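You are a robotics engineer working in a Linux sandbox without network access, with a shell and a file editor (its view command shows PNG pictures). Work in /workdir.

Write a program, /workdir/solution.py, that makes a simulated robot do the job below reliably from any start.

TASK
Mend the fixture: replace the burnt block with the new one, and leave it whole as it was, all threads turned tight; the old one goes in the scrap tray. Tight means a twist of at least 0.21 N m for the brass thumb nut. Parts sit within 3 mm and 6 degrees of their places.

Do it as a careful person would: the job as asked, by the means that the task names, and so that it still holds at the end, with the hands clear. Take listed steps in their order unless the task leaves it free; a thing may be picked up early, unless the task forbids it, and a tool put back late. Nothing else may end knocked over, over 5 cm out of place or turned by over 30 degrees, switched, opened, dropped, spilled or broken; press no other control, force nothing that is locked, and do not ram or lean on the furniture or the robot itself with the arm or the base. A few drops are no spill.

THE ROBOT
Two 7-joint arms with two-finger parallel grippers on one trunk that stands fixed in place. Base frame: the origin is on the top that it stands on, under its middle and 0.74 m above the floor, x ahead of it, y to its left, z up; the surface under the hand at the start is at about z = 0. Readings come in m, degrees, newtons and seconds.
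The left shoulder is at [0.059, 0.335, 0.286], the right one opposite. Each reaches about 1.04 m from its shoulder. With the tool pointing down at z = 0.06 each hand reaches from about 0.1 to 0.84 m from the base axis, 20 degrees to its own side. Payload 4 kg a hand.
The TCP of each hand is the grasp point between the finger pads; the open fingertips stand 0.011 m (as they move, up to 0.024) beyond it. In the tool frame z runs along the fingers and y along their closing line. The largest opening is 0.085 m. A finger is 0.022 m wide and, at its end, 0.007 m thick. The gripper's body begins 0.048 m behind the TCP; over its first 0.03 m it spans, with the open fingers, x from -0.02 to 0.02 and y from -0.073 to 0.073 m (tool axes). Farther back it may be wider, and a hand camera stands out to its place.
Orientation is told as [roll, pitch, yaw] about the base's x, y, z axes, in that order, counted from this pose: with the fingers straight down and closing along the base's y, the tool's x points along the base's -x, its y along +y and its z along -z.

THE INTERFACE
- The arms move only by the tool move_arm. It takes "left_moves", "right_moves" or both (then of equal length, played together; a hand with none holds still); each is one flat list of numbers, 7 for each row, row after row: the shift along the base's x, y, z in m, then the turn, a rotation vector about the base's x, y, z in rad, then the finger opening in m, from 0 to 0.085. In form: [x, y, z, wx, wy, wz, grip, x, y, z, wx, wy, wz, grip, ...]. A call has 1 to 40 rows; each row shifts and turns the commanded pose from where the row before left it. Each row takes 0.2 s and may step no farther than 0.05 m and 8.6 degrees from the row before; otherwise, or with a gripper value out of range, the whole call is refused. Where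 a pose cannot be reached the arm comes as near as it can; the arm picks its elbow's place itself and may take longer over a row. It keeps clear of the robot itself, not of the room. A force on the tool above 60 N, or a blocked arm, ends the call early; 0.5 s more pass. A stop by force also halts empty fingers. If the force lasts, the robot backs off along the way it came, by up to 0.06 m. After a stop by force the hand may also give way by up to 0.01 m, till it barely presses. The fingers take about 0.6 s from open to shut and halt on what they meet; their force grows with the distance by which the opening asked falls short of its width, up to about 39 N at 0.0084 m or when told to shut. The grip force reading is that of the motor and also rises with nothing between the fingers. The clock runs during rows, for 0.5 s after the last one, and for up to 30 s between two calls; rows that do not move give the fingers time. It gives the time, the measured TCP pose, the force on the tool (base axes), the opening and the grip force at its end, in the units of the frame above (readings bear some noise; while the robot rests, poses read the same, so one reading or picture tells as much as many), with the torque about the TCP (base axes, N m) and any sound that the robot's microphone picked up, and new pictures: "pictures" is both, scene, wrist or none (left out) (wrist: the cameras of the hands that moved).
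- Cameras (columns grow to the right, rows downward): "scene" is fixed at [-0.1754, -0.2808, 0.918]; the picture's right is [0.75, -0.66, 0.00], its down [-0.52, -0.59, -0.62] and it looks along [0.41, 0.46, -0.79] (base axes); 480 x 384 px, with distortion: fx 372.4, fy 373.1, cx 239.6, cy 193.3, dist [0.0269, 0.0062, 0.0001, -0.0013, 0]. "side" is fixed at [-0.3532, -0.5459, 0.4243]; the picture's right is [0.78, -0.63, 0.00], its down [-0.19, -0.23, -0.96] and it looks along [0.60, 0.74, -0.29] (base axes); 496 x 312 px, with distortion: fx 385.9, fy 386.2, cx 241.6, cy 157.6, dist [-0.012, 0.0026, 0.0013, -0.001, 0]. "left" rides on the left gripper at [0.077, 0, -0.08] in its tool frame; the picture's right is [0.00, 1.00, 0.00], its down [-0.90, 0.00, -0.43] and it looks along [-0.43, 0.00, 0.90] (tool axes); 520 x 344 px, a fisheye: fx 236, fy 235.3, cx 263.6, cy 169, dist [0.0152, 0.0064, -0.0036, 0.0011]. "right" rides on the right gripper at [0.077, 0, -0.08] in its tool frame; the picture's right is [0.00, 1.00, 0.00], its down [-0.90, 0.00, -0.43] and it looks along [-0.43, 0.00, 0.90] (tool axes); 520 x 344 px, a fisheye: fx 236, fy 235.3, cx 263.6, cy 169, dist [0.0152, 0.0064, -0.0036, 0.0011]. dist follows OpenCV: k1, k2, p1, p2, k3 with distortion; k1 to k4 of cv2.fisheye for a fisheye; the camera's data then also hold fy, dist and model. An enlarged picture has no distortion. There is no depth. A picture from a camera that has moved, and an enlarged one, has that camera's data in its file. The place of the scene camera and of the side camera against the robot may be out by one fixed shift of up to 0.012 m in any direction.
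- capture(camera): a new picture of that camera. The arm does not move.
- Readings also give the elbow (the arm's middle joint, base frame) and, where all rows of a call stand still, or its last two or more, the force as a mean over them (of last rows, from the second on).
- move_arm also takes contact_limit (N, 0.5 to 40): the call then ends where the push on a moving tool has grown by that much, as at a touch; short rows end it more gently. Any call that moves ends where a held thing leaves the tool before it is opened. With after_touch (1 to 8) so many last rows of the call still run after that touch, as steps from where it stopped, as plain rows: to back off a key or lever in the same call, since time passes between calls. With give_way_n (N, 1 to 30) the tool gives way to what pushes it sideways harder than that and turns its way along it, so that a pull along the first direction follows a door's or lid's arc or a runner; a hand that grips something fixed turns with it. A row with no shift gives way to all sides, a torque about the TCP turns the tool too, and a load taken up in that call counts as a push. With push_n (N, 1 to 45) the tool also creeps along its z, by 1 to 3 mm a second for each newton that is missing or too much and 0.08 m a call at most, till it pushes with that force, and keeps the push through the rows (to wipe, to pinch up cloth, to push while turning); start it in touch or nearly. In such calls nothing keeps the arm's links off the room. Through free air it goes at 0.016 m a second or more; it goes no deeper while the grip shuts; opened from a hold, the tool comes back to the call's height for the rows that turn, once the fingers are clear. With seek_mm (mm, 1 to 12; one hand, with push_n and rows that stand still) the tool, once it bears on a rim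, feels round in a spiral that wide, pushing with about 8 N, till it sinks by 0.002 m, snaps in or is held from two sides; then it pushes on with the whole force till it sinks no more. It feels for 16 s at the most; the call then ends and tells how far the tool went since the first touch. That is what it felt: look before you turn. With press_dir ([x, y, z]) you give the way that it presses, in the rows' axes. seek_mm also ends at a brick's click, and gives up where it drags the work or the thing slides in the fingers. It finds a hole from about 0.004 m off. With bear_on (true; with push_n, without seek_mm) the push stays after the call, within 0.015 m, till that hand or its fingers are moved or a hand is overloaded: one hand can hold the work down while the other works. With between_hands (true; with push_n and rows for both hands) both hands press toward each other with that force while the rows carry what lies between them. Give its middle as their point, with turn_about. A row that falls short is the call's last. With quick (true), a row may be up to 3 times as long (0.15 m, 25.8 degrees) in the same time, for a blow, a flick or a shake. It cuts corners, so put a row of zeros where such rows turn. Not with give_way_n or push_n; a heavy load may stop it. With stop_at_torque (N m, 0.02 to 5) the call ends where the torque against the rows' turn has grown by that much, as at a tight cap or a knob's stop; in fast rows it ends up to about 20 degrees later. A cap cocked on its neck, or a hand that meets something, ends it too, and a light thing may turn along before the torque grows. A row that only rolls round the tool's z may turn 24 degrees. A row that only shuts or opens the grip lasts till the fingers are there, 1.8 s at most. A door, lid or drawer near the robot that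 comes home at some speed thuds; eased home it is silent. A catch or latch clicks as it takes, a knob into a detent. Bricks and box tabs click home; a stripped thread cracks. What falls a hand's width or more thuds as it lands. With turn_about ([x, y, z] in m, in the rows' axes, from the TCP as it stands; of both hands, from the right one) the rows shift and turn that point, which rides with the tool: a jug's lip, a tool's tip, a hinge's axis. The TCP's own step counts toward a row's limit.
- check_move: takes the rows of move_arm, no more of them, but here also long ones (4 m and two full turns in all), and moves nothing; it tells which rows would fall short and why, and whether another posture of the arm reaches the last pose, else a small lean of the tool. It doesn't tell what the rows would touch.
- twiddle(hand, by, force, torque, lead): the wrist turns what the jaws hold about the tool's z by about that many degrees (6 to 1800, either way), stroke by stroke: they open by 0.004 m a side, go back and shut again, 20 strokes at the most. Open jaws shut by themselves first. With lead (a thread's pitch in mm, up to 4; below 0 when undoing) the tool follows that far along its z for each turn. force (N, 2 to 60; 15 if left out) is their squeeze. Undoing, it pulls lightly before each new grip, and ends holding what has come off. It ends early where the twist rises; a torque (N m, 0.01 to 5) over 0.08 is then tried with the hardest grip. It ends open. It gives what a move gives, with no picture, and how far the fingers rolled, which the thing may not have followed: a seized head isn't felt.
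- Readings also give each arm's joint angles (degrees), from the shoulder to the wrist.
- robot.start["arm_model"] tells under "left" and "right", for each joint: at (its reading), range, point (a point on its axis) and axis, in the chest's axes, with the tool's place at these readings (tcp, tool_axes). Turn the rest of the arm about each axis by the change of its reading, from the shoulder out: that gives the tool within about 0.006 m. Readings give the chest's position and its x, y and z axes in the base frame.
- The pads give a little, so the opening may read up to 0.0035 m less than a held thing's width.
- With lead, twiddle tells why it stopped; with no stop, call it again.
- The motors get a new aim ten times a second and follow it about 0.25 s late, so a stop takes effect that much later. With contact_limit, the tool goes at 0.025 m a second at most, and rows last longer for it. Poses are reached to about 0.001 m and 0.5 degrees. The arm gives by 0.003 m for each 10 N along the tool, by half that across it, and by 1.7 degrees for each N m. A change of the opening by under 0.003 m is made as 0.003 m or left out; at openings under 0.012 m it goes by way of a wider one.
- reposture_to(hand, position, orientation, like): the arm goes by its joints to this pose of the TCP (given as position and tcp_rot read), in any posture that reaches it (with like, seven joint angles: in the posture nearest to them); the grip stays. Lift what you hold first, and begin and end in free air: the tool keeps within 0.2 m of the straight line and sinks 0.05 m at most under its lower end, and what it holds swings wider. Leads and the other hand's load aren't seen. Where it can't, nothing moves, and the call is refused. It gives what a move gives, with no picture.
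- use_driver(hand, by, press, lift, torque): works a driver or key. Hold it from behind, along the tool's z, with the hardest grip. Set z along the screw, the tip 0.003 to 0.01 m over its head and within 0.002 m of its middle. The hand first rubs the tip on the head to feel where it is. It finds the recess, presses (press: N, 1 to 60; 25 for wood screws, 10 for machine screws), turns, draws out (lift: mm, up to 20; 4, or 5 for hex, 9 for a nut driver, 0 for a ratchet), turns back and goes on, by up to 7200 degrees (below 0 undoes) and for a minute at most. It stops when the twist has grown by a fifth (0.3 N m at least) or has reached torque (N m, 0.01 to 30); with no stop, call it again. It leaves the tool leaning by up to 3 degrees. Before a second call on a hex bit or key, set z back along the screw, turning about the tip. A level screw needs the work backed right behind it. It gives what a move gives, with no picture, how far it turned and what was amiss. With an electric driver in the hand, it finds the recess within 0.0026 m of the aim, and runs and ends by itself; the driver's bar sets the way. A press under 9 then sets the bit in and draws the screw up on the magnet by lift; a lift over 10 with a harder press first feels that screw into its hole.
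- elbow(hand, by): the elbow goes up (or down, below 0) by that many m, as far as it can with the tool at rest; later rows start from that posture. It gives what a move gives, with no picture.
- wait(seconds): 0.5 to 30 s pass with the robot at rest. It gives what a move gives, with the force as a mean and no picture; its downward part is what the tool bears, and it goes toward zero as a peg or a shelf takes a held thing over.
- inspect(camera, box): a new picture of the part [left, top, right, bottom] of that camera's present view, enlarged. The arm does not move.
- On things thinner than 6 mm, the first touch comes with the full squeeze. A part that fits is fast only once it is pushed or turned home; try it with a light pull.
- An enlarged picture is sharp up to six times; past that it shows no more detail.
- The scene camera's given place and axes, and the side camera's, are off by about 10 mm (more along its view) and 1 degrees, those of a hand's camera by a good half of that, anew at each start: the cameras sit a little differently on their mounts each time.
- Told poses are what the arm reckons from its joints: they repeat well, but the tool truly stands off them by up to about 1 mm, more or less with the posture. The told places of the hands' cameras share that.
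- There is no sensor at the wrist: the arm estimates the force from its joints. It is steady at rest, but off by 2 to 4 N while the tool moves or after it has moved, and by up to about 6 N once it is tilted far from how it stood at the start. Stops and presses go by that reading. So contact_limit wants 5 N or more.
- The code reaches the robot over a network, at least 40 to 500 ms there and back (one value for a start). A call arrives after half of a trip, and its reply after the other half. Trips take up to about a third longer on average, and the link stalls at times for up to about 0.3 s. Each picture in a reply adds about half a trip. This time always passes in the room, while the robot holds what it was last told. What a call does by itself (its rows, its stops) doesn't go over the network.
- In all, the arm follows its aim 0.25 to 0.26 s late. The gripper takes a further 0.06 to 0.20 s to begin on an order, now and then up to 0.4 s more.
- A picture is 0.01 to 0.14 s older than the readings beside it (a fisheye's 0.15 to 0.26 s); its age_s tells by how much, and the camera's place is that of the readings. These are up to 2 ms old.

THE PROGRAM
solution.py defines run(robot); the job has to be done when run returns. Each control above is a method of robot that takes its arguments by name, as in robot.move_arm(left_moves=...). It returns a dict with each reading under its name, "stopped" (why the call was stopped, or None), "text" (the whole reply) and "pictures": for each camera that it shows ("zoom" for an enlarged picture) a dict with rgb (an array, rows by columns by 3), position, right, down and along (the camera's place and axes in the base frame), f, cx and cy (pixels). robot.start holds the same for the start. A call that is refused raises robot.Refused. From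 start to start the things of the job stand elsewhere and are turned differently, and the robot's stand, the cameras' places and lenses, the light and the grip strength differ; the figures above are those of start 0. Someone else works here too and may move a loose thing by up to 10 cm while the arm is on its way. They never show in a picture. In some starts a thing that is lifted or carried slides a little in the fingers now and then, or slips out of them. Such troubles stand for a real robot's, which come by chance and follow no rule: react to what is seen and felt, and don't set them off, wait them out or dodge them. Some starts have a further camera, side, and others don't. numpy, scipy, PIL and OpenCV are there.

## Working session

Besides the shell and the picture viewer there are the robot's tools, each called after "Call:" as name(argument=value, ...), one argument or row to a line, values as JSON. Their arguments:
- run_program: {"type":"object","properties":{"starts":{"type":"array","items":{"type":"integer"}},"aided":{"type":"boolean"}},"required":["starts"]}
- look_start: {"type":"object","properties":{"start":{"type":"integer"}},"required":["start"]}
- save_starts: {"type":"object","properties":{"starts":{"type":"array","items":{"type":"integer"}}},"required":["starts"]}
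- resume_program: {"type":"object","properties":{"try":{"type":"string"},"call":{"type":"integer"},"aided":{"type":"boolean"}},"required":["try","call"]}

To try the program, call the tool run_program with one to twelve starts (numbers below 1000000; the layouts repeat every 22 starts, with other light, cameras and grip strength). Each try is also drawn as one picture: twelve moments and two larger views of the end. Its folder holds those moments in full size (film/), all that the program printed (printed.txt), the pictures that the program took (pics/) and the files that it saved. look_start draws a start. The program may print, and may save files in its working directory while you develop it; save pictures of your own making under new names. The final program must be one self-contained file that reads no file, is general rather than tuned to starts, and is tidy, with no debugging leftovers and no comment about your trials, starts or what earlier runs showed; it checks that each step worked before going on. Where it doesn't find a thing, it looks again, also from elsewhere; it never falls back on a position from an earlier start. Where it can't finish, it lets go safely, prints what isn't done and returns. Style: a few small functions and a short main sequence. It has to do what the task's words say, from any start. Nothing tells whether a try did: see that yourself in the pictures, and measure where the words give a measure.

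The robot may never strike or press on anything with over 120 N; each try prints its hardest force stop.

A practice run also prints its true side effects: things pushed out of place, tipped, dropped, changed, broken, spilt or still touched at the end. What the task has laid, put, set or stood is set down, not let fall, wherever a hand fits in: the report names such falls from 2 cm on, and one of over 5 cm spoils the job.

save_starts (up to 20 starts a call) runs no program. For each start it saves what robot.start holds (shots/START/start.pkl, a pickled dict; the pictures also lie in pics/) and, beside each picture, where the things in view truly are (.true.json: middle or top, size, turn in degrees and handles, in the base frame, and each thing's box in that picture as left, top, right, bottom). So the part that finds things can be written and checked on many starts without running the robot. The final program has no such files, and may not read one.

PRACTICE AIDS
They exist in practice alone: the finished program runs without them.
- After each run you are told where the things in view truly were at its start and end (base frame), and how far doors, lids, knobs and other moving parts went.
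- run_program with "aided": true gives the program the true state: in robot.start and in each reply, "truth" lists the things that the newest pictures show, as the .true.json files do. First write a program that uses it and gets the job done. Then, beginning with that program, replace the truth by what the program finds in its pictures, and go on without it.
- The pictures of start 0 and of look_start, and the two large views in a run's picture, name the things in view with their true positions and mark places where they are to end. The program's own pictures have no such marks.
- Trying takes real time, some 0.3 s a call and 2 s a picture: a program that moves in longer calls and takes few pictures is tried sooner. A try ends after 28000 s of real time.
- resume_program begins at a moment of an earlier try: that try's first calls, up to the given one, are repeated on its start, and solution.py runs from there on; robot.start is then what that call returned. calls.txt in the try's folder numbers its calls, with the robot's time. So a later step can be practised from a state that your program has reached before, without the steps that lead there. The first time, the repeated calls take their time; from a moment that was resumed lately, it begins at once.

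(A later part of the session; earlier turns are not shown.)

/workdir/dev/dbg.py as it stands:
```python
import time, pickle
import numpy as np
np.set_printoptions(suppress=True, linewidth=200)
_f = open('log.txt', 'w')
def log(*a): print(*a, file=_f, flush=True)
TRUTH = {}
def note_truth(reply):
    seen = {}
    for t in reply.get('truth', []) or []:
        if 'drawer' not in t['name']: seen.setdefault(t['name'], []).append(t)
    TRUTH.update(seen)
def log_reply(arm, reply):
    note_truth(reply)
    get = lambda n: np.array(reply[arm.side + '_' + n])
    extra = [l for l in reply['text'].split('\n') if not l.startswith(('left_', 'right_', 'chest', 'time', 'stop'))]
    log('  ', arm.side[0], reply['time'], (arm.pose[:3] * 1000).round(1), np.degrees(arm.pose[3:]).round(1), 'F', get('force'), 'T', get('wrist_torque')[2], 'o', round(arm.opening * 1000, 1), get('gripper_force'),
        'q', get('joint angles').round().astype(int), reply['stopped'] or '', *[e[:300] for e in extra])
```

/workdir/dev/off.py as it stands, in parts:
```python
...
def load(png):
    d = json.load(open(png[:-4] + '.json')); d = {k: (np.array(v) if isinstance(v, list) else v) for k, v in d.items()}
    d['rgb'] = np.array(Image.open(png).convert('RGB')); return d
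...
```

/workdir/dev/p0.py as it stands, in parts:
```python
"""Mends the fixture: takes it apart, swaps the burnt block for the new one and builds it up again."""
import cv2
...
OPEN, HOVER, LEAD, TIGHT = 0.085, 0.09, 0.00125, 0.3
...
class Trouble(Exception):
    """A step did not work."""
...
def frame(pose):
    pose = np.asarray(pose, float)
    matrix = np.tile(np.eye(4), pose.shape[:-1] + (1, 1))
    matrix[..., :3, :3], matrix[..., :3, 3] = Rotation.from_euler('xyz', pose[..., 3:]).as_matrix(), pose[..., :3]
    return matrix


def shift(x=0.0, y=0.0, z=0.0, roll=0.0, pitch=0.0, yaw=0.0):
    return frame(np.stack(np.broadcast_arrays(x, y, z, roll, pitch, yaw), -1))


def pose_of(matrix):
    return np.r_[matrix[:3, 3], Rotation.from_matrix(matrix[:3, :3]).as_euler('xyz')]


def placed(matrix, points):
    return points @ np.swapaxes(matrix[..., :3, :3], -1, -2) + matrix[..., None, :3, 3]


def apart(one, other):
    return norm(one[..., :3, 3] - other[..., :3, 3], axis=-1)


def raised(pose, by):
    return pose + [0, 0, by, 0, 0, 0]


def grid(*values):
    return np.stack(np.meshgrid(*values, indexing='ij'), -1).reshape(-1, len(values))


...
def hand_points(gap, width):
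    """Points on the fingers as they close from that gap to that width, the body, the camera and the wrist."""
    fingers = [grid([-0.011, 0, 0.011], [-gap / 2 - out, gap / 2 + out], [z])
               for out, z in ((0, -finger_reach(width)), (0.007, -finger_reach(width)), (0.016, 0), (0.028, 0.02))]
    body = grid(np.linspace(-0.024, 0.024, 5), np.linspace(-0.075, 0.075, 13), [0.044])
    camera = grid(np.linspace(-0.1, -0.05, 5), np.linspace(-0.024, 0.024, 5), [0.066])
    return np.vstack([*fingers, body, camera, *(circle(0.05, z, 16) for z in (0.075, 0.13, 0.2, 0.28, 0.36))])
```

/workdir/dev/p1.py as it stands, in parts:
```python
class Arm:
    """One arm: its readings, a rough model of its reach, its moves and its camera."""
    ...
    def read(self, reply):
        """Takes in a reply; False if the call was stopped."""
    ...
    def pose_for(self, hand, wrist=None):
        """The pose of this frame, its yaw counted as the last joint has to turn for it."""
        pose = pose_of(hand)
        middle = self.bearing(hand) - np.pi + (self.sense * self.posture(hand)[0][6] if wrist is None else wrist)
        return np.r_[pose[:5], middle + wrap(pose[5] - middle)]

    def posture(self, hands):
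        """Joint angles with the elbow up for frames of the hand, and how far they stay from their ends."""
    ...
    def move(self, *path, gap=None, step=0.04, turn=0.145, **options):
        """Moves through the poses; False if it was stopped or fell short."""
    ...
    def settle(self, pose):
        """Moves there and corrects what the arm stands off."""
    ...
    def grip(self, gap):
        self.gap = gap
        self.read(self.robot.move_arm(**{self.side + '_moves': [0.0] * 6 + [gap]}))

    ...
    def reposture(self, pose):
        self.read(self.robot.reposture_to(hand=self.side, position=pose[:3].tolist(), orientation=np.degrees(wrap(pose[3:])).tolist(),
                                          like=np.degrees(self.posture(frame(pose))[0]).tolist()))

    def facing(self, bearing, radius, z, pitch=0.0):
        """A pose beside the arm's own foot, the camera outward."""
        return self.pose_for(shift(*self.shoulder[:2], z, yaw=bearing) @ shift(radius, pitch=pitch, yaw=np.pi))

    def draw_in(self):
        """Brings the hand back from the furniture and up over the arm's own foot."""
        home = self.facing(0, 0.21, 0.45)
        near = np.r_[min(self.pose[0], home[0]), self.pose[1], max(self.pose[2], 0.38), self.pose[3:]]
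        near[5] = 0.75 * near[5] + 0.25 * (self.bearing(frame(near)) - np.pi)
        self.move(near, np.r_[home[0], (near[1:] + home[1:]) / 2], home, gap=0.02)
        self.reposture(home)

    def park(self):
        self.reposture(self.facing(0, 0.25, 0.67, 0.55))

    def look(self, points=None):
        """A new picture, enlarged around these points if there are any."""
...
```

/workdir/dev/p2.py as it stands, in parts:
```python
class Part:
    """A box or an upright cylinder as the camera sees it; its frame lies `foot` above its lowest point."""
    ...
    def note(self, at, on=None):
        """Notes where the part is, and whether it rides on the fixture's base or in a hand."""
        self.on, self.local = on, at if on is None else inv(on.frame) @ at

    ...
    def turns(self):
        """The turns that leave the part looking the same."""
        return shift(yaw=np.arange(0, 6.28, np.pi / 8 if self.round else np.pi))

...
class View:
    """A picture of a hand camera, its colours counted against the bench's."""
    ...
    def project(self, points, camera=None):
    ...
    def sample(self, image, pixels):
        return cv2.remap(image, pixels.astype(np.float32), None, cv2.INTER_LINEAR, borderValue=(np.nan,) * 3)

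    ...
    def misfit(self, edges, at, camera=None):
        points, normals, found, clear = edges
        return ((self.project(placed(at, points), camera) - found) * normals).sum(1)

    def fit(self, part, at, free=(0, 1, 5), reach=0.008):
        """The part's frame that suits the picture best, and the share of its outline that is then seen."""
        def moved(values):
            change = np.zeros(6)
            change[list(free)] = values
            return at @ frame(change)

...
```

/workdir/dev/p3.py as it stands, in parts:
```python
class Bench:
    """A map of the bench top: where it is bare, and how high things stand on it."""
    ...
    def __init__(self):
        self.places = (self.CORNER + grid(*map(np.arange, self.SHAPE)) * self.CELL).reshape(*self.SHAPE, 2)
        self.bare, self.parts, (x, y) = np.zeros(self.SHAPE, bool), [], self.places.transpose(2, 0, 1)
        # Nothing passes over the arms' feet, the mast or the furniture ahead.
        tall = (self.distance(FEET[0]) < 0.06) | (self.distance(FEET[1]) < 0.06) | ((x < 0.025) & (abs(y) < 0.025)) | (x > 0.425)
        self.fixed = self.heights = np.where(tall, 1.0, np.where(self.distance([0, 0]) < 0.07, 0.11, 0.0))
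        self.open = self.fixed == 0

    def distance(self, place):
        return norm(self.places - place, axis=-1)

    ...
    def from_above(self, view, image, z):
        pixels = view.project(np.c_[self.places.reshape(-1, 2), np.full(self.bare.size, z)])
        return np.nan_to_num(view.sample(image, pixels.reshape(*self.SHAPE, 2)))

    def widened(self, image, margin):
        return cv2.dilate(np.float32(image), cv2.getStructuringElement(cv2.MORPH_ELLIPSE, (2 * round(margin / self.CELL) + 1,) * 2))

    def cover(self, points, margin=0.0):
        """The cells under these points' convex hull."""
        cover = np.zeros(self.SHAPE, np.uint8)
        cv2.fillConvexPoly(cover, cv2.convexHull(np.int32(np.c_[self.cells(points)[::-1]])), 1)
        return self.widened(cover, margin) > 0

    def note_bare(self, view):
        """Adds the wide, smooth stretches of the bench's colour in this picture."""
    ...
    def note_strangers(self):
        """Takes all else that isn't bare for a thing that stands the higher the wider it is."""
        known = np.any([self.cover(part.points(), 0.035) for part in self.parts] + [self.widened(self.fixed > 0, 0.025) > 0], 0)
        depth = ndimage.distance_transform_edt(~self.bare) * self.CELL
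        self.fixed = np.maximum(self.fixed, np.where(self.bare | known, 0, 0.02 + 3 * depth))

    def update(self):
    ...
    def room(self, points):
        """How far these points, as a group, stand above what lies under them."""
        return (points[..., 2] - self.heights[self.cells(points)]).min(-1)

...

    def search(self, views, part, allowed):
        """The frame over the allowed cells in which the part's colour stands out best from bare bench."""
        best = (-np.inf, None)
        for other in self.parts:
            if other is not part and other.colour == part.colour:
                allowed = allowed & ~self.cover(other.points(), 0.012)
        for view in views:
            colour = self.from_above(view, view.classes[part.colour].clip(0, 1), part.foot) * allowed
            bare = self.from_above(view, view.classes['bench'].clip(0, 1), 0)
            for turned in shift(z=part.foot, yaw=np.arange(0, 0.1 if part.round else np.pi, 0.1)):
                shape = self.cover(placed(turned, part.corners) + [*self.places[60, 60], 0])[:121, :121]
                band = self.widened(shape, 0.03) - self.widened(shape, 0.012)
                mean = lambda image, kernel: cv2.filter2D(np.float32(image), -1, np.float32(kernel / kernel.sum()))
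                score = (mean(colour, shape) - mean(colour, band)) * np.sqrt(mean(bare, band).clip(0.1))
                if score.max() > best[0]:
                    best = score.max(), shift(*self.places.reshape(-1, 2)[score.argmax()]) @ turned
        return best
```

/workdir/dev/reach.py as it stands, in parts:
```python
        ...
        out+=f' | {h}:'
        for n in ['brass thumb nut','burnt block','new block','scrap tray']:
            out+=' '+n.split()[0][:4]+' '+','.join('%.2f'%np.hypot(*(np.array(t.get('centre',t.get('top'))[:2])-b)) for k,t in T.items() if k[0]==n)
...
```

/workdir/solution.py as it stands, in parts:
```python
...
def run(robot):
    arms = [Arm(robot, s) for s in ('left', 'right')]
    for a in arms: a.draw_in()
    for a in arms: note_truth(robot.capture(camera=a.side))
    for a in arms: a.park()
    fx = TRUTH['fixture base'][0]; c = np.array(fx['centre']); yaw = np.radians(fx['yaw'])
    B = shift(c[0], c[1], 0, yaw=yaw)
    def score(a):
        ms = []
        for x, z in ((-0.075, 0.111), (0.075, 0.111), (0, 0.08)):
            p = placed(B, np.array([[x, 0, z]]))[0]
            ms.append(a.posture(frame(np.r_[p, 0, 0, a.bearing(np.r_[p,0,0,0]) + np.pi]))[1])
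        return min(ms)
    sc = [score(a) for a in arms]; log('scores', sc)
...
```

View /workdir/dev/v.png

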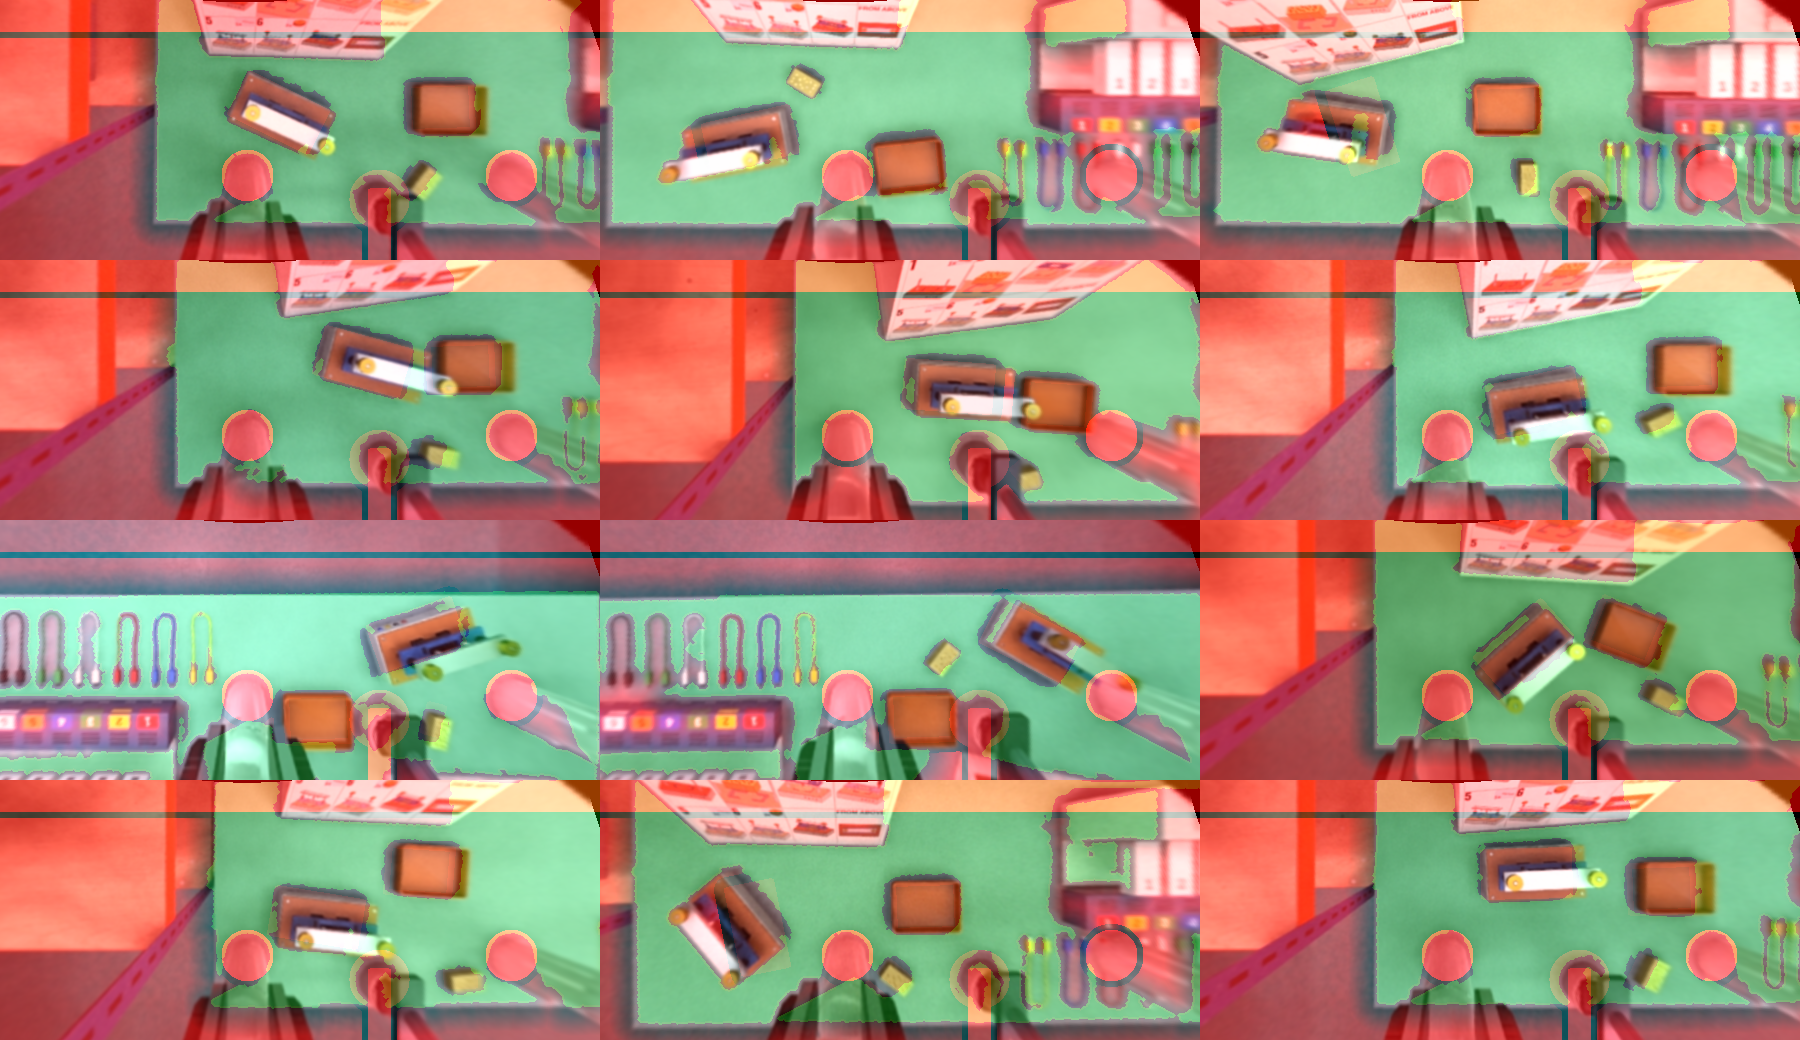

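```bash
cd /workdir; python3 - <<'E'
s=open('dev/p3.py').read()
s=s[:s.index("    def search(")]
s=s.replace("""[self.cover(part.points(), 0.035) for part in self.parts] + [self.widened(self.fixed > 0, 0.025) > 0], 0)""","""[self.cover(part.points(), 0.035) for part in self.parts], 0)""").replace("        self.open = self.fixed == 0\n","")
s+='''    def search(self, view, part, allowed):
        """The score and frame with which the colours of the part, and of those riding on it, stand out best."""
        mean = lambda image, kernel: cv2.filter2D(np.float32(image), -1, np.float32(kernel / kernel.sum()))
        group = [(part, np.eye(4))] + [(rider, rider.local) for rider in self.parts if rider.on is part and rider.colour in ('blue', 'yellow')]
        for other in self.parts:
            if other is not part and other.on is not part and other.colour == part.colour:
                allowed = allowed & ~self.cover(other.points(), 0.012)
        colours = [self.from_above(view, view.classes[one.colour].clip(0, 1), part.foot + at[2, 3]) * allowed for one, at in group]
        bare, best = self.from_above(view, view.classes['bench'].clip(0, 1), 0), (-np.inf, None)
        for turned in shift(z=part.foot, yaw=np.arange(0, 0.1 if part.round else np.pi, 0.1)):
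            shapes = [self.cover(placed(turned @ at, one.corners) + [*self.places[64, 64], 0])[:129, :129] for one, at in group]
            bands = [self.widened(shape, 0.03) - self.widened(shape, 0.012) for shape in shapes]
            score = np.mean([mean(colour, shape) - mean(colour, band) for colour, shape, band in zip(colours, shapes, bands)], 0)
            score *= np.sqrt(mean(bare, bands[0]).clip(0.1))
            if score.max() > best[0]:
                best = score.max(), shift(*self.places.reshape(-1, 2)[score.argmax()]) @ turned
        return best
'''
open('dev/p3.py','w').write(s)
E
cat > dev/p4.py <<'E'


class Job:
    """The things of the job and the steps that handle them."""

    def __init__(self, robot):
        self.robot, self.bench, self.arm, self.main = robot, Bench(), None, None
        self.arms = [Arm(robot, side) for side in ('left', 'right')]
        self.tray = Part('scrap tray', 'orange', (0.16, 0.12, 0.03))
        self.base = Part('fixture base', 'orange', (0.216, 0.116, 0), 0.052)
        self.new, self.burnt = (Part(name, colour, (0.072, 0.04, 0.024), 0.012, shift(z=0.012), 0.003, 0.008)
                                for name, colour in (('new block', 'yellow'), ('burnt block', 'black')))
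        self.plate = Part('nest plate', 'blue', (0.18, 0.052, 0.008), 0.004, shift(z=0.029), 0.0025, 0.064)
        self.bar = Part('press bar', 'silver', (0.1795, 0.0355, 0), 0.026, shift(z=0.073), 0.019, 0.026)
        self.spacers = [Part('spacer', 'black', (0.02, 0.02, 0.03), 0.015, shift(x, z=0.048), 0.009, 0.056) for x in POSTS]
        self.nuts = [Part('thumb nut', 'yellow', (0.028, 0.028, 0.0106), 0.0107, shift(x, z=0.0837), 0.008, 0.009) for x in POSTS]
        self.posts = [Part('post', 'silver', (0.008, 0.008, 0), seat=shift(x, z=0.089)) for x in POSTS]
        for part in [self.burnt, self.plate, self.bar, *self.spacers, *self.nuts, *self.posts]:
            part.on, part.local = self.base, part.seat

    # Finding things

    def survey(self):
        """Maps the bench from above, finds the things and chooses the arm for the fixture."""
        views, bench = [], self.bench
        for arm in self.arms:
            arm.draw_in()
            view = arm.look()
            ahead = grid(np.linspace(0, 0.3, 30), np.linspace(-0.25, 0.25, 50) - 0.15 * arm.sense, [0])
            arm.bench_colour = np.nanmedian(view.sample(view.rgb, view.project(ahead)[None])[0], axis=0)
            views.append(View(view.picture, arm))
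            bench.note_bare(views[-1])
        for arm in self.arms:
            arm.park()
        for part, riders in ((self.tray, []), (self.base, [self.burnt, self.plate, self.bar, *self.spacers, *self.nuts, *self.posts]), (self.new, [])):
            bench.parts += [part, *riders]
            part.note(shift(x=9))
            score, at = max((bench.search(view, part, bench.fixed < 1) for view in views), key=lambda found: found[0])
            part.note(at)
            log_part('survey', part, score) #DBG
        bench.note_strangers()
        ease = lambda arm: min(arm.posture(part.frame @ part.holds()[::7])[1].max() for part in [self.burnt, *self.spacers])
        self.main = max(self.arms, key=lambda arm: min(ease(arm), 0.3) - 0.01 * norm(self.new.frame[:2, 3] - arm.shoulder[:2]))
        log('main', self.main.side, [ease(a) for a in self.arms]) #DBG

    def calibrate(self):
        """Looks at the fixture from several sides to learn how the camera sits on the hand."""
        arm, base, views = self.main, self.base, []
        for x, z, wrist in ((0, 0.19, 0), (0, 0.19, 2.1), (POSTS[0], 0.16, 1), (POSTS[1], 0.16, -1), (0, 0.19, -2.1)):
            self.travel(arm, self.upright(arm, base.frame @ shift(x, z=z), wrist), OPEN)
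            views.append(arm.look(base.points()))
            base.note(views[-1].fit(base, base.frame, reach=0.02)[0])
        start, values = base.frame, np.zeros(9)
        edges = [(view, np.eye(4), view.edges(base, view.fit(base, start, (0, 1, 2, 5), 0.014)[0], 0.001)) for view in views]
        for reach in (0.003, 0.0015, 0):
            def residue(values):
                at, mount = start @ shift(*values[6:8], yaw=values[8]), frame(values[:6])
                return np.concatenate([edge[3] * view.misfit(edge, at @ seat, view.told @ mount) for view, seat, edge in edges] + [0.003 * values])

            values = optimize.least_squares(residue, values, loss='cauchy', f_scale=0.0003, x_scale=0.01, gtol=1e-14).x
            arm.mount = frame(values[:6])
            base.note(start @ shift(*values[6:8], yaw=values[8]))
            views = [View(view.picture, arm) for view in views]
            edges = [(view, inv(base.frame) @ part.frame, view.edges(part, part.frame, reach))
                     for view in views for part in [base, self.bar, *self.nuts]]
        log('mount', (values * 1000).round(1), [round(v.fit(base, base.frame, reach=0.002)[1], 2) for v in views]); log_part('calib', base) #DBG

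    def locate(self, part):
        """Looks where a thing is now; False if it has been moved."""
        part, arm = self.base if part.on is self.base else part, self.arm
        before = part.frame
        at, seen = arm.look(part.points()).fit(part, before)
        if seen < 0.4:
            log_part('unseen', part, seen) #DBG
            view = arm.look()
            score, at = self.bench.search(view, part, (self.bench.distance(before[:2, 3]) < 0.25) & (self.bench.fixed < 1))
            at, seen = view.fit(part, at)
            log('search', score, seen) #DBG
            if seen < 0.3:
                raise Trouble(f'the {part.name} is not to be seen')
        part.note(at)
        log_part('locate', part, seen) #DBG
        return np.abs(part.points() - placed(before, part.corners)).max() < 0.012

    # Planning and moving

    def cost(self, arm, hands, points):
        """How awkward these frames of the hand are; infinite where it would touch something or fall short."""
        ease = np.minimum(arm.posture(hands)[1], arm.posture(shift(z=HOVER) @ hands)[1])
        fits = (ease > 0) & (self.bench.room(placed(hands, points)) > 0)
        return np.where(fits, np.arccos(hands[..., 2, 2].clip(-1, 1)) + 0.5 * (0.35 - ease).clip(0), np.inf)

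    def upright(self, arm, at, wrist):
        """A pose there with the fingers down and the last joint as near to that angle as there is room for."""
        self.bench.update()
        hands = shift(*at[:3, 3], yaw=np.arange(0, 6.28, 0.05))
        cost = self.cost(arm, hands, hand_points(0.05, 0.028)).clip(0, 99) + abs(arm.posture(hands)[0][:, 6] - wrist)
        return arm.pose_for(hands[cost.argmin()])

    def spots(self, arm, part):
        """Frames for the part on the bench that this arm serves from straight above."""
        goals = (self.bench.spots(part, part.frame)[:1200, None] @ part.turns()).reshape(-1, 4, 4)
        self.bench.update()
        return goals[self.cost(arm, goals @ part.holds()[0], hand_points(part.gap, part.width)) < 0.05][:1500]

    def plan(self, arms, part, goals):
        """The arm, hold and goal that move the part with the least tilt and travel; None if there are none."""
        self.bench.update()
        points, best = hand_points(part.gap, part.width), (np.inf, None)
        for arm in arms:
            holds = part.holds()
            first = self.cost(arm, part.frame @ holds, points) + 0.6 * (arm is not self.arm)
            holds, first = holds[first < np.inf], first[first < np.inf]
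            wrist, ends = arm.posture(part.frame @ holds)[0][:, 6], goals[:, None] @ holds
            rough = (first + 0.01 * abs(wrist - arm.joints[6]) + 0.02 * abs(arm.posture(ends)[0][..., 6] - wrist)
                     + apart(goals, part.frame)[:, None] + np.arccos(ends[..., 2, 2].clip(-1, 1))).ravel()
            order = np.argsort(rough)[:8000]
            total = rough[order] + self.cost(arm, ends.reshape(-1, 4, 4)[order], points)
            if len(total) and total.min() < best[0]:
                goal, hold = divmod(order[total.argmin()], len(holds))
                best = total.min(), (arm, holds[hold], goals[goal])
        log('plan', part.name, len(goals), best[0], *([best[1][0].side, pose_of(best[1][1]).round(2), pose_of(best[1][2]).round(3)] if best[1] else [])) #DBG
        return best[1]

    def door(self, arm, toward):
        """The pose by which an arm leaves or enters its parking place."""
        bearing = arm.bearing(toward)
        return arm.facing(np.sign(bearing) * np.clip(abs(bearing), 0.8, 1.2), 0.3, 0.27)

    def travel(self, arm, goal, gap=None):
        """Takes the hand to the goal, or as far above it as is clear, by the lowest and shortest of some arcs."""
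        if arm is not self.arm:
            self.retire()
            arm.reposture(self.door(arm, frame(goal)))
            self.arm = arm
        arm.gap, share = gap or arm.gap, np.linspace(0, 1, 100)[:, None]
        self.bench.update()
        points = np.vstack([hand_points(arm.gap, arm.gap)] + [placed(part.local, part.sole) for part in self.bench.parts if part.on is arm])
        bows = grid([0, 0.04, -0.05, 0.09, 0.15, 0.22], [0, 0.07, -0.07], [0, 0.06, 0.12, 0.2], [0], [0], [0])
        paths = arm.pose + share * (goal - arm.pose) + np.sin(np.pi * share) ** 0.7 * bows[:, None]
        z = paths[..., 2] + (0.015 - self.bench.room(placed(frame(paths), points))).clip(0)
        paths[..., 2] = np.minimum(np.maximum.accumulate(z, 1), np.maximum.accumulate(z[:, ::-1], 1)[:, ::-1])
        lengths, ease = norm(np.diff(paths[..., :3], axis=1), axis=2).sum(1), arm.posture(frame(paths))[1].min(1)
        best = np.argmin(lengths + 2 * z.max(1) + (0.3 - ease).clip(0) + 9 * (ease < 0))
        if ease[best] < -0.05 or z[best].max() > 0.5:
            raise Trouble('there is no clear way')
        count = int(max(lengths[best] / 0.028, abs(goal - arm.pose)[3:].sum() / 0.135)) + 1
        path = paths[best, np.linspace(0, 99, count + 1).round().astype(int)]
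        path[:, 2] = ndimage.maximum_filter1d(path[:, 2], 3) if count < 30 else ndimage.maximum_filter1d(path[:, 2], 3)
        log('travel', bows[best, :3], round(z[best].max(), 3), round(ease[best], 2), count) #DBG
        if not arm.move(path[0], *path, path[-1]):
            raise Trouble('the arm was stopped on its way')

    def retire(self):
        if self.arm:
            self.travel(self.arm, self.door(self.arm, self.arm.frame))
            self.arm.park()
        self.arm = None

    # Handling things

    def pick(self, arm, part, hold):
        """Takes the part in that hold and lifts it clear of its place."""
        self.travel(arm, raised(arm.pose_for(part.frame @ hold), HOVER), part.gap)
        if not self.locate(part):
            raise Trouble(f'the {part.name} has been moved')
        pose, clear = arm.pose_for(part.frame @ hold), 0.012 + (part.entry if part.on else 0)
        if not (arm.settle(raised(pose, part.depth + part.size[2] / 2 + 0.012)) and arm.move(pose, contact_limit=12) and arm.settle(pose)):
            raise Trouble(f'the fingers met something beside the {part.name}')
        arm.grip(part.width - 0.009)
        if abs(arm.opening + 0.001 - part.width) > 0.004:
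            raise Trouble(f'the fingers missed the {part.name}')
        part.on, part.local = arm, inv(hold)
        log_part('gripped', part) #DBG
        if not arm.move(raised(pose, clear), contact_limit=18):
            raise Trouble(f'the {part.name} did not come away')

    def put(self, arm, part, goal, on):
        """Sets the held part down in the goal frame, which counts from the base if it goes on that."""
        pose = lambda: arm.pose_for((on.frame @ goal if on else goal) @ inv(part.local))
        entry = part.entry if on else 0
        self.travel(arm, raised(pose(), entry + 0.02))
        if on:
            self.locate(on)
        at, seen = arm.look(part.points()).fit(part, part.frame, (0, 2))
        log('held', part.name, (pose_of(inv(part.frame) @ at) * 1000).round(1)[:3], round(seen, 2)); log_part('held', part) #DBG
        down = pose()
        arm.settle(raised(down, entry + 0.004))
        arm.move(raised(down, max(entry - 0.005, 0)), contact_limit=10, step=0.002)
        if on and arm.pose[2] > down[2] + entry - 0.003:
            arm.read(self.robot.move_arm(**{arm.side + '_moves': [0.0] * 6 + [arm.gap]}, push_n=8, seek_mm=4, press_dir=[0, 0, -1]))
            down[:2] = arm.pose[:2]
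        arm.move(down, down, contact_limit=12, step=0.004)
        if arm.pose[2] > down[2] + 0.004:
            raise Trouble(f'the {part.name} did not go down')
        log_part('down', part) #DBG
        part.note(on.frame @ goal if on else part.frame, on)
        arm.grip(part.gap)
        arm.move(raised(arm.pose, HOVER), raised(arm.pose, HOVER))
        at, seen = arm.look(part.points()).fit(part, part.frame, (0, 1, 2, 5))
        log('after', part.name, (pose_of(inv(part.frame) @ at) * 1000).round(1), round(seen, 2)); log_part('after', part) #DBG

    def bring(self, part, goals=None, on=None):
        """Brings the part into one of the goal frames, or else to a free spot, by way of a new grip if need be."""
        for _ in range(6):
            log('== bring', part.name, _) #DBG
            arms = [self.main] if self.base in (on, part.on) or goals is None else self.arms
            ends = self.spots(self.main, part) if goals is None else on.frame @ goals if on else goals
            direct = plan = self.plan(arms, part, ends)
            if not direct:
                points = hand_points(part.gap, part.width)
                last = self.main if on else min(self.arms, key=lambda arm: self.cost(arm, ends[:, None] @ part.holds(), points).min())
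                plan = self.plan([self.main] if part.on else self.arms, part, self.spots(last, part))
            if not plan:
                break
            arm, hold, goal = plan
            try:
                self.pick(arm, part, hold)
                self.put(arm, part, inv(on.frame) @ goal if on and direct else goal, on if direct else None)
                if direct:
                    return
            except Trouble as trouble:
                log('TROUBLE', trouble); log_part('trouble', part); print('T:', trouble) #DBG
                if part.on is arm and abs(arm.opening - part.width) < 0.005:
                    raise
                if part.on is arm:
                    part.note(shift(*part.frame[:2, 3], part.foot, yaw=pose_of(part.frame)[5]))
                arm.grip(part.gap)
                arm.move(raised(arm.pose, 0.05))
                note_truth(self.robot.capture(camera=arm.side)); log_part('after trouble', part) #DBG
        raise Trouble(f'the {part.name} could not be moved')

    def turn(self, nut, sense):
        """Undoes a nut till it is off its thread (sense -1), or does it up tight (sense 1)."""
        arm = self.main
        hold = lambda: self.upright(arm, nut.frame @ nut.holds()[0], 0)
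        self.travel(arm, raised(hold(), HOVER), nut.gap)
        self.locate(nut)
        pose = hold()
        arm.settle(raised(pose, 0.025)) and arm.move(pose, contact_limit=12) and arm.settle(pose)
        for _ in range(4):
            arm.read(self.robot.twiddle(hand=arm.side, by=sense * 1080, lead=sense * LEAD * 1000, torque=TIGHT if sense > 0 else 1.0))
            log_part('twiddled', nut) #DBG
            if 'off' in arm.reply['text'] or abs(arm.reply['fingers rolled']) < 1000:
                break
        nut.local = shift(z=0.007 * (sense < 0)) @ nut.seat
        arm.grip(nut.gap)
        arm.move(raised(arm.pose, HOVER), raised(arm.pose, HOVER))
        at, seen = arm.look(nut.points()).fit(nut, nut.frame, (0, 1, 2))
        log('after turn', (pose_of(inv(nut.frame) @ at) * 1000).round(1), round(seen, 2)); log_part('after', nut) #DBG

    def tray_spots(self, part):
        inside = grid([0, -0.015, 0.015, -0.03, 0.03], [0, -0.015, 0.015], np.arange(0, 6.28, np.pi / 6))
        goals = shift(inside[:, 0], inside[:, 1], part.foot - 0.011, yaw=inside[:, 2])
        return self.tray.frame @ goals[(np.abs(placed(goals, part.corners)[..., :2]) < [0.06, 0.04]).all((1, 2))]


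def run(robot):
    job = Job(robot)
    try:
        job.survey()
        job.calibrate()
        stack = [job.plate, *job.spacers, job.bar, *job.nuts]
        for nut in job.nuts:
            job.turn(nut, -1)
        for part in stack[::-1]:
            job.bring(part)
        job.bring(job.burnt, job.tray_spots(job.burnt))
        for part in [job.new, *stack]:
            job.bring(part, shift(z=0.007 * (part in job.nuts)) @ part.seat @ part.turns(), job.base)
        for nut in job.nuts:
            job.turn(nut, 1)
        job.retire()
        print('done', job.main.reply['time']) #DBG
    except Trouble as trouble:
        print('Not done:', trouble)
E
sed -i 's/^OPEN, HOVER, LEAD, TIGHT = .*/OPEN, HOVER, LEAD, TIGHT, POSTS = 0.085, 0.09, 0.00125, 0.3, (-0.075, 0.075)/' dev/p0.py
cat >> dev/dbg.py <<'E'
NAMES = {'nest plate': 'blue nest plate', 'spacer': 'black spacer', 'thumb nut': 'brass thumb nut'}
RISE = {'fixture base': 0.019, 'new block': 0.003, 'burnt block': 0.003, 'nest plate': 0.002, 'press bar': -0.013, 'thumb nut': -0.0027, 'scrap tray': -0.011}
def log_part(tag, part, *more):
    p = pose_of(part.frame); c = (part.frame @ [0, 0, RISE.get(part.name, 0), 1])[:3]
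    ts = TRUTH.get(NAMES.get(part.name, part.name), []); out = ''
    if ts:
        t = min(ts, key=lambda t: np.linalg.norm(c - t.get('centre', t.get('top'))))
        out = f"true-est {((t.get('centre', t.get('top')) - c) * 1000).round(1)} yaw {(t['yaw'] - np.degrees(p[5]) + 90) % 180 - 90:.1f} tilt {t.get('tilt')}"
    log(tag, part.name, (c * 1000).round(1), round(np.degrees(p[5]), 1), out, *np.round(more, 2))
E
python3 - <<'E'
s=open('/workdir/dev/dbg.py').read()
s=s.replace("arm.pose[:3] * 1000","arm.pose[:3] * 1000").replace("    TRUTH.update(seen)","    TRUTH.update(seen)")
open('/workdir/dev/dbg.py','w').write(s)
E
cat > dev/build.sh <<'E'
#!/bin/bash
cd /workdir; cat dev/dbg.py dev/p0.py dev/p1.py dev/p2.py dev/p3.py dev/p4.py > solution.py; python3 -m py_compile solution.py && wc -l solution.py
E
chmod +x dev/build.sh; dev/build.sh; python3 -c "
import pickle
d=pickle.load(open('shots/0/start.pkl','rb')); print(d.keys())"; grep -h -i "fingers rolled" -B12 runs/00[5-7]*/printed.txt | cut -c1-200 | head -30
```

```text
687 solution.py
dict_keys(['stopped', 'text', 'time', 'left_position', 'left_tcp_rot', 'left_force', 'left_wrist_torque', 'left_opening', 'left_gripper_force', 'left_joint angles', 'left_elbow', 'right_position', 'right_tcp_rot', 'right_force', 'right_wrist_torque', 'right_opening', 'right_gripper_force', 'right_joint angles', 'right_elbow', 'chest position', 'chest axes', 'pictures', 'arm_model'])
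 t 2.4 [0.25, 0.1001, 0.2995] [0.0, -0.1, 66.0] F [0.5, 0.0, 0.5] T [0.2, 0.13, 0.01] o 0.0853 0.1 q [56.6, 23.6, -14.5, 78.9, 5.9, 78.2, 174.8] None
 t 4.3 [0.1896, 0.1807, 0.1997] [0.0, -0.1, 65.9] F [-0.5, 0.5, 0.6] T [0.03, -0.08, -0.09] o 0.0452 0.0 q [66.7, 35.5, -15.5, 78.4, 9.7, 67.3, 162.7] None
 t 5.2 [0.1895, 0.1807, 0.1997] [0.0, -0.1, 65.8] F [-0.8, 0.4, 0.7] T [0.04, -0.12, -0.07] o 0.0452 0.1 q [66.7, 35.5, -15.5, 78.4, 9.7, 67.3, 162.7] None
 t 6.1 [0.1895, 0.1807, 0.1996] [0.0, -0.1, 65.9] F [-0.6, 0.4, 0.6] T [0.04, -0.1, -0.09] o 0.0452 0.1 q [66.7, 35.5, -15.5, 78.4, 9.7, 67.3, 162.7] None
 t 8.2 [0.19, 0.1809, 0.1513] [0.0, 0.2, 66.2] F [-1.3, -0.2, 0.3] T [0.17, -0.12, 0.05] o 0.0452 0.0 q [67.3, 38.6, -14.1, 82.3, 10.0, 60.5, 162.7] None
tw t 45.7 [0.19, 0.1808, 0.1533] [-0.6, 0.4, 65.9] F [-0.9, 0.6, 0.6] T [0.05, -0.12, -0.11] o 0.042 0.2 q [52.0, 45.7, -44.7, 80.9, 33.5, 67.7, 144.8] None
     EXTRA ['fingers rolled: -360.0', 'strokes: 3']
--
left_elbow: [0.095, 0.342, 0.705]
right_position: [0.19, 0.1808, 0.1533]
right_tcp_rot: [-0.6, 0.4, 65.9]
right_force: [-0.9, 0.6, 0.6]
right_mean force: [-0.92, 0.63, 0.65]
right_wrist_torque: [0.05, -0.12, -0.11]
right_opening: 0.042
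right_gripper_force: 0.2
right_joint angles: [52.0, 45.7, -44.7, 80.9, 33.5, 67.7, 144.8]
right_elbow: [0.249, -0.1, 0.5829]
chest position: [-0.0001, 0.0, 0.2859]
chest axes: [[1.0, 0.0, 0.0], [0.0, 1.0, 0.0], [0.0, 0.0, 1.0]]
fingers rolled: -360.0
strokes: 3 44.29623293876648
     TRUE fixture base [0.221, 0.25, 0.071] -114.0 0 [0.0, 0.141]
     TRUE brass thumb nut [0.251, 0.319, 0.133] -114.0 0 [0.125, 0.141]
     TRUE brass thumb nut [0.19, 0.181, 0.134] -114.0 0 [0.126, 0.142]
tw t 114.8 [0.1904, 0.1815, 0.1563] [-0.8, -0.3, 66.8] F [-1.4, 0.1, -0.2] T [0.02, -0.24, -0.16] o 0.042 0.0 q [48.8, 48.1, -52.5, 81.3, 39.8, 70.1, 141.0] None
     EXTRA ['fingers rolled: -720.0', 'strokes: 5']
```

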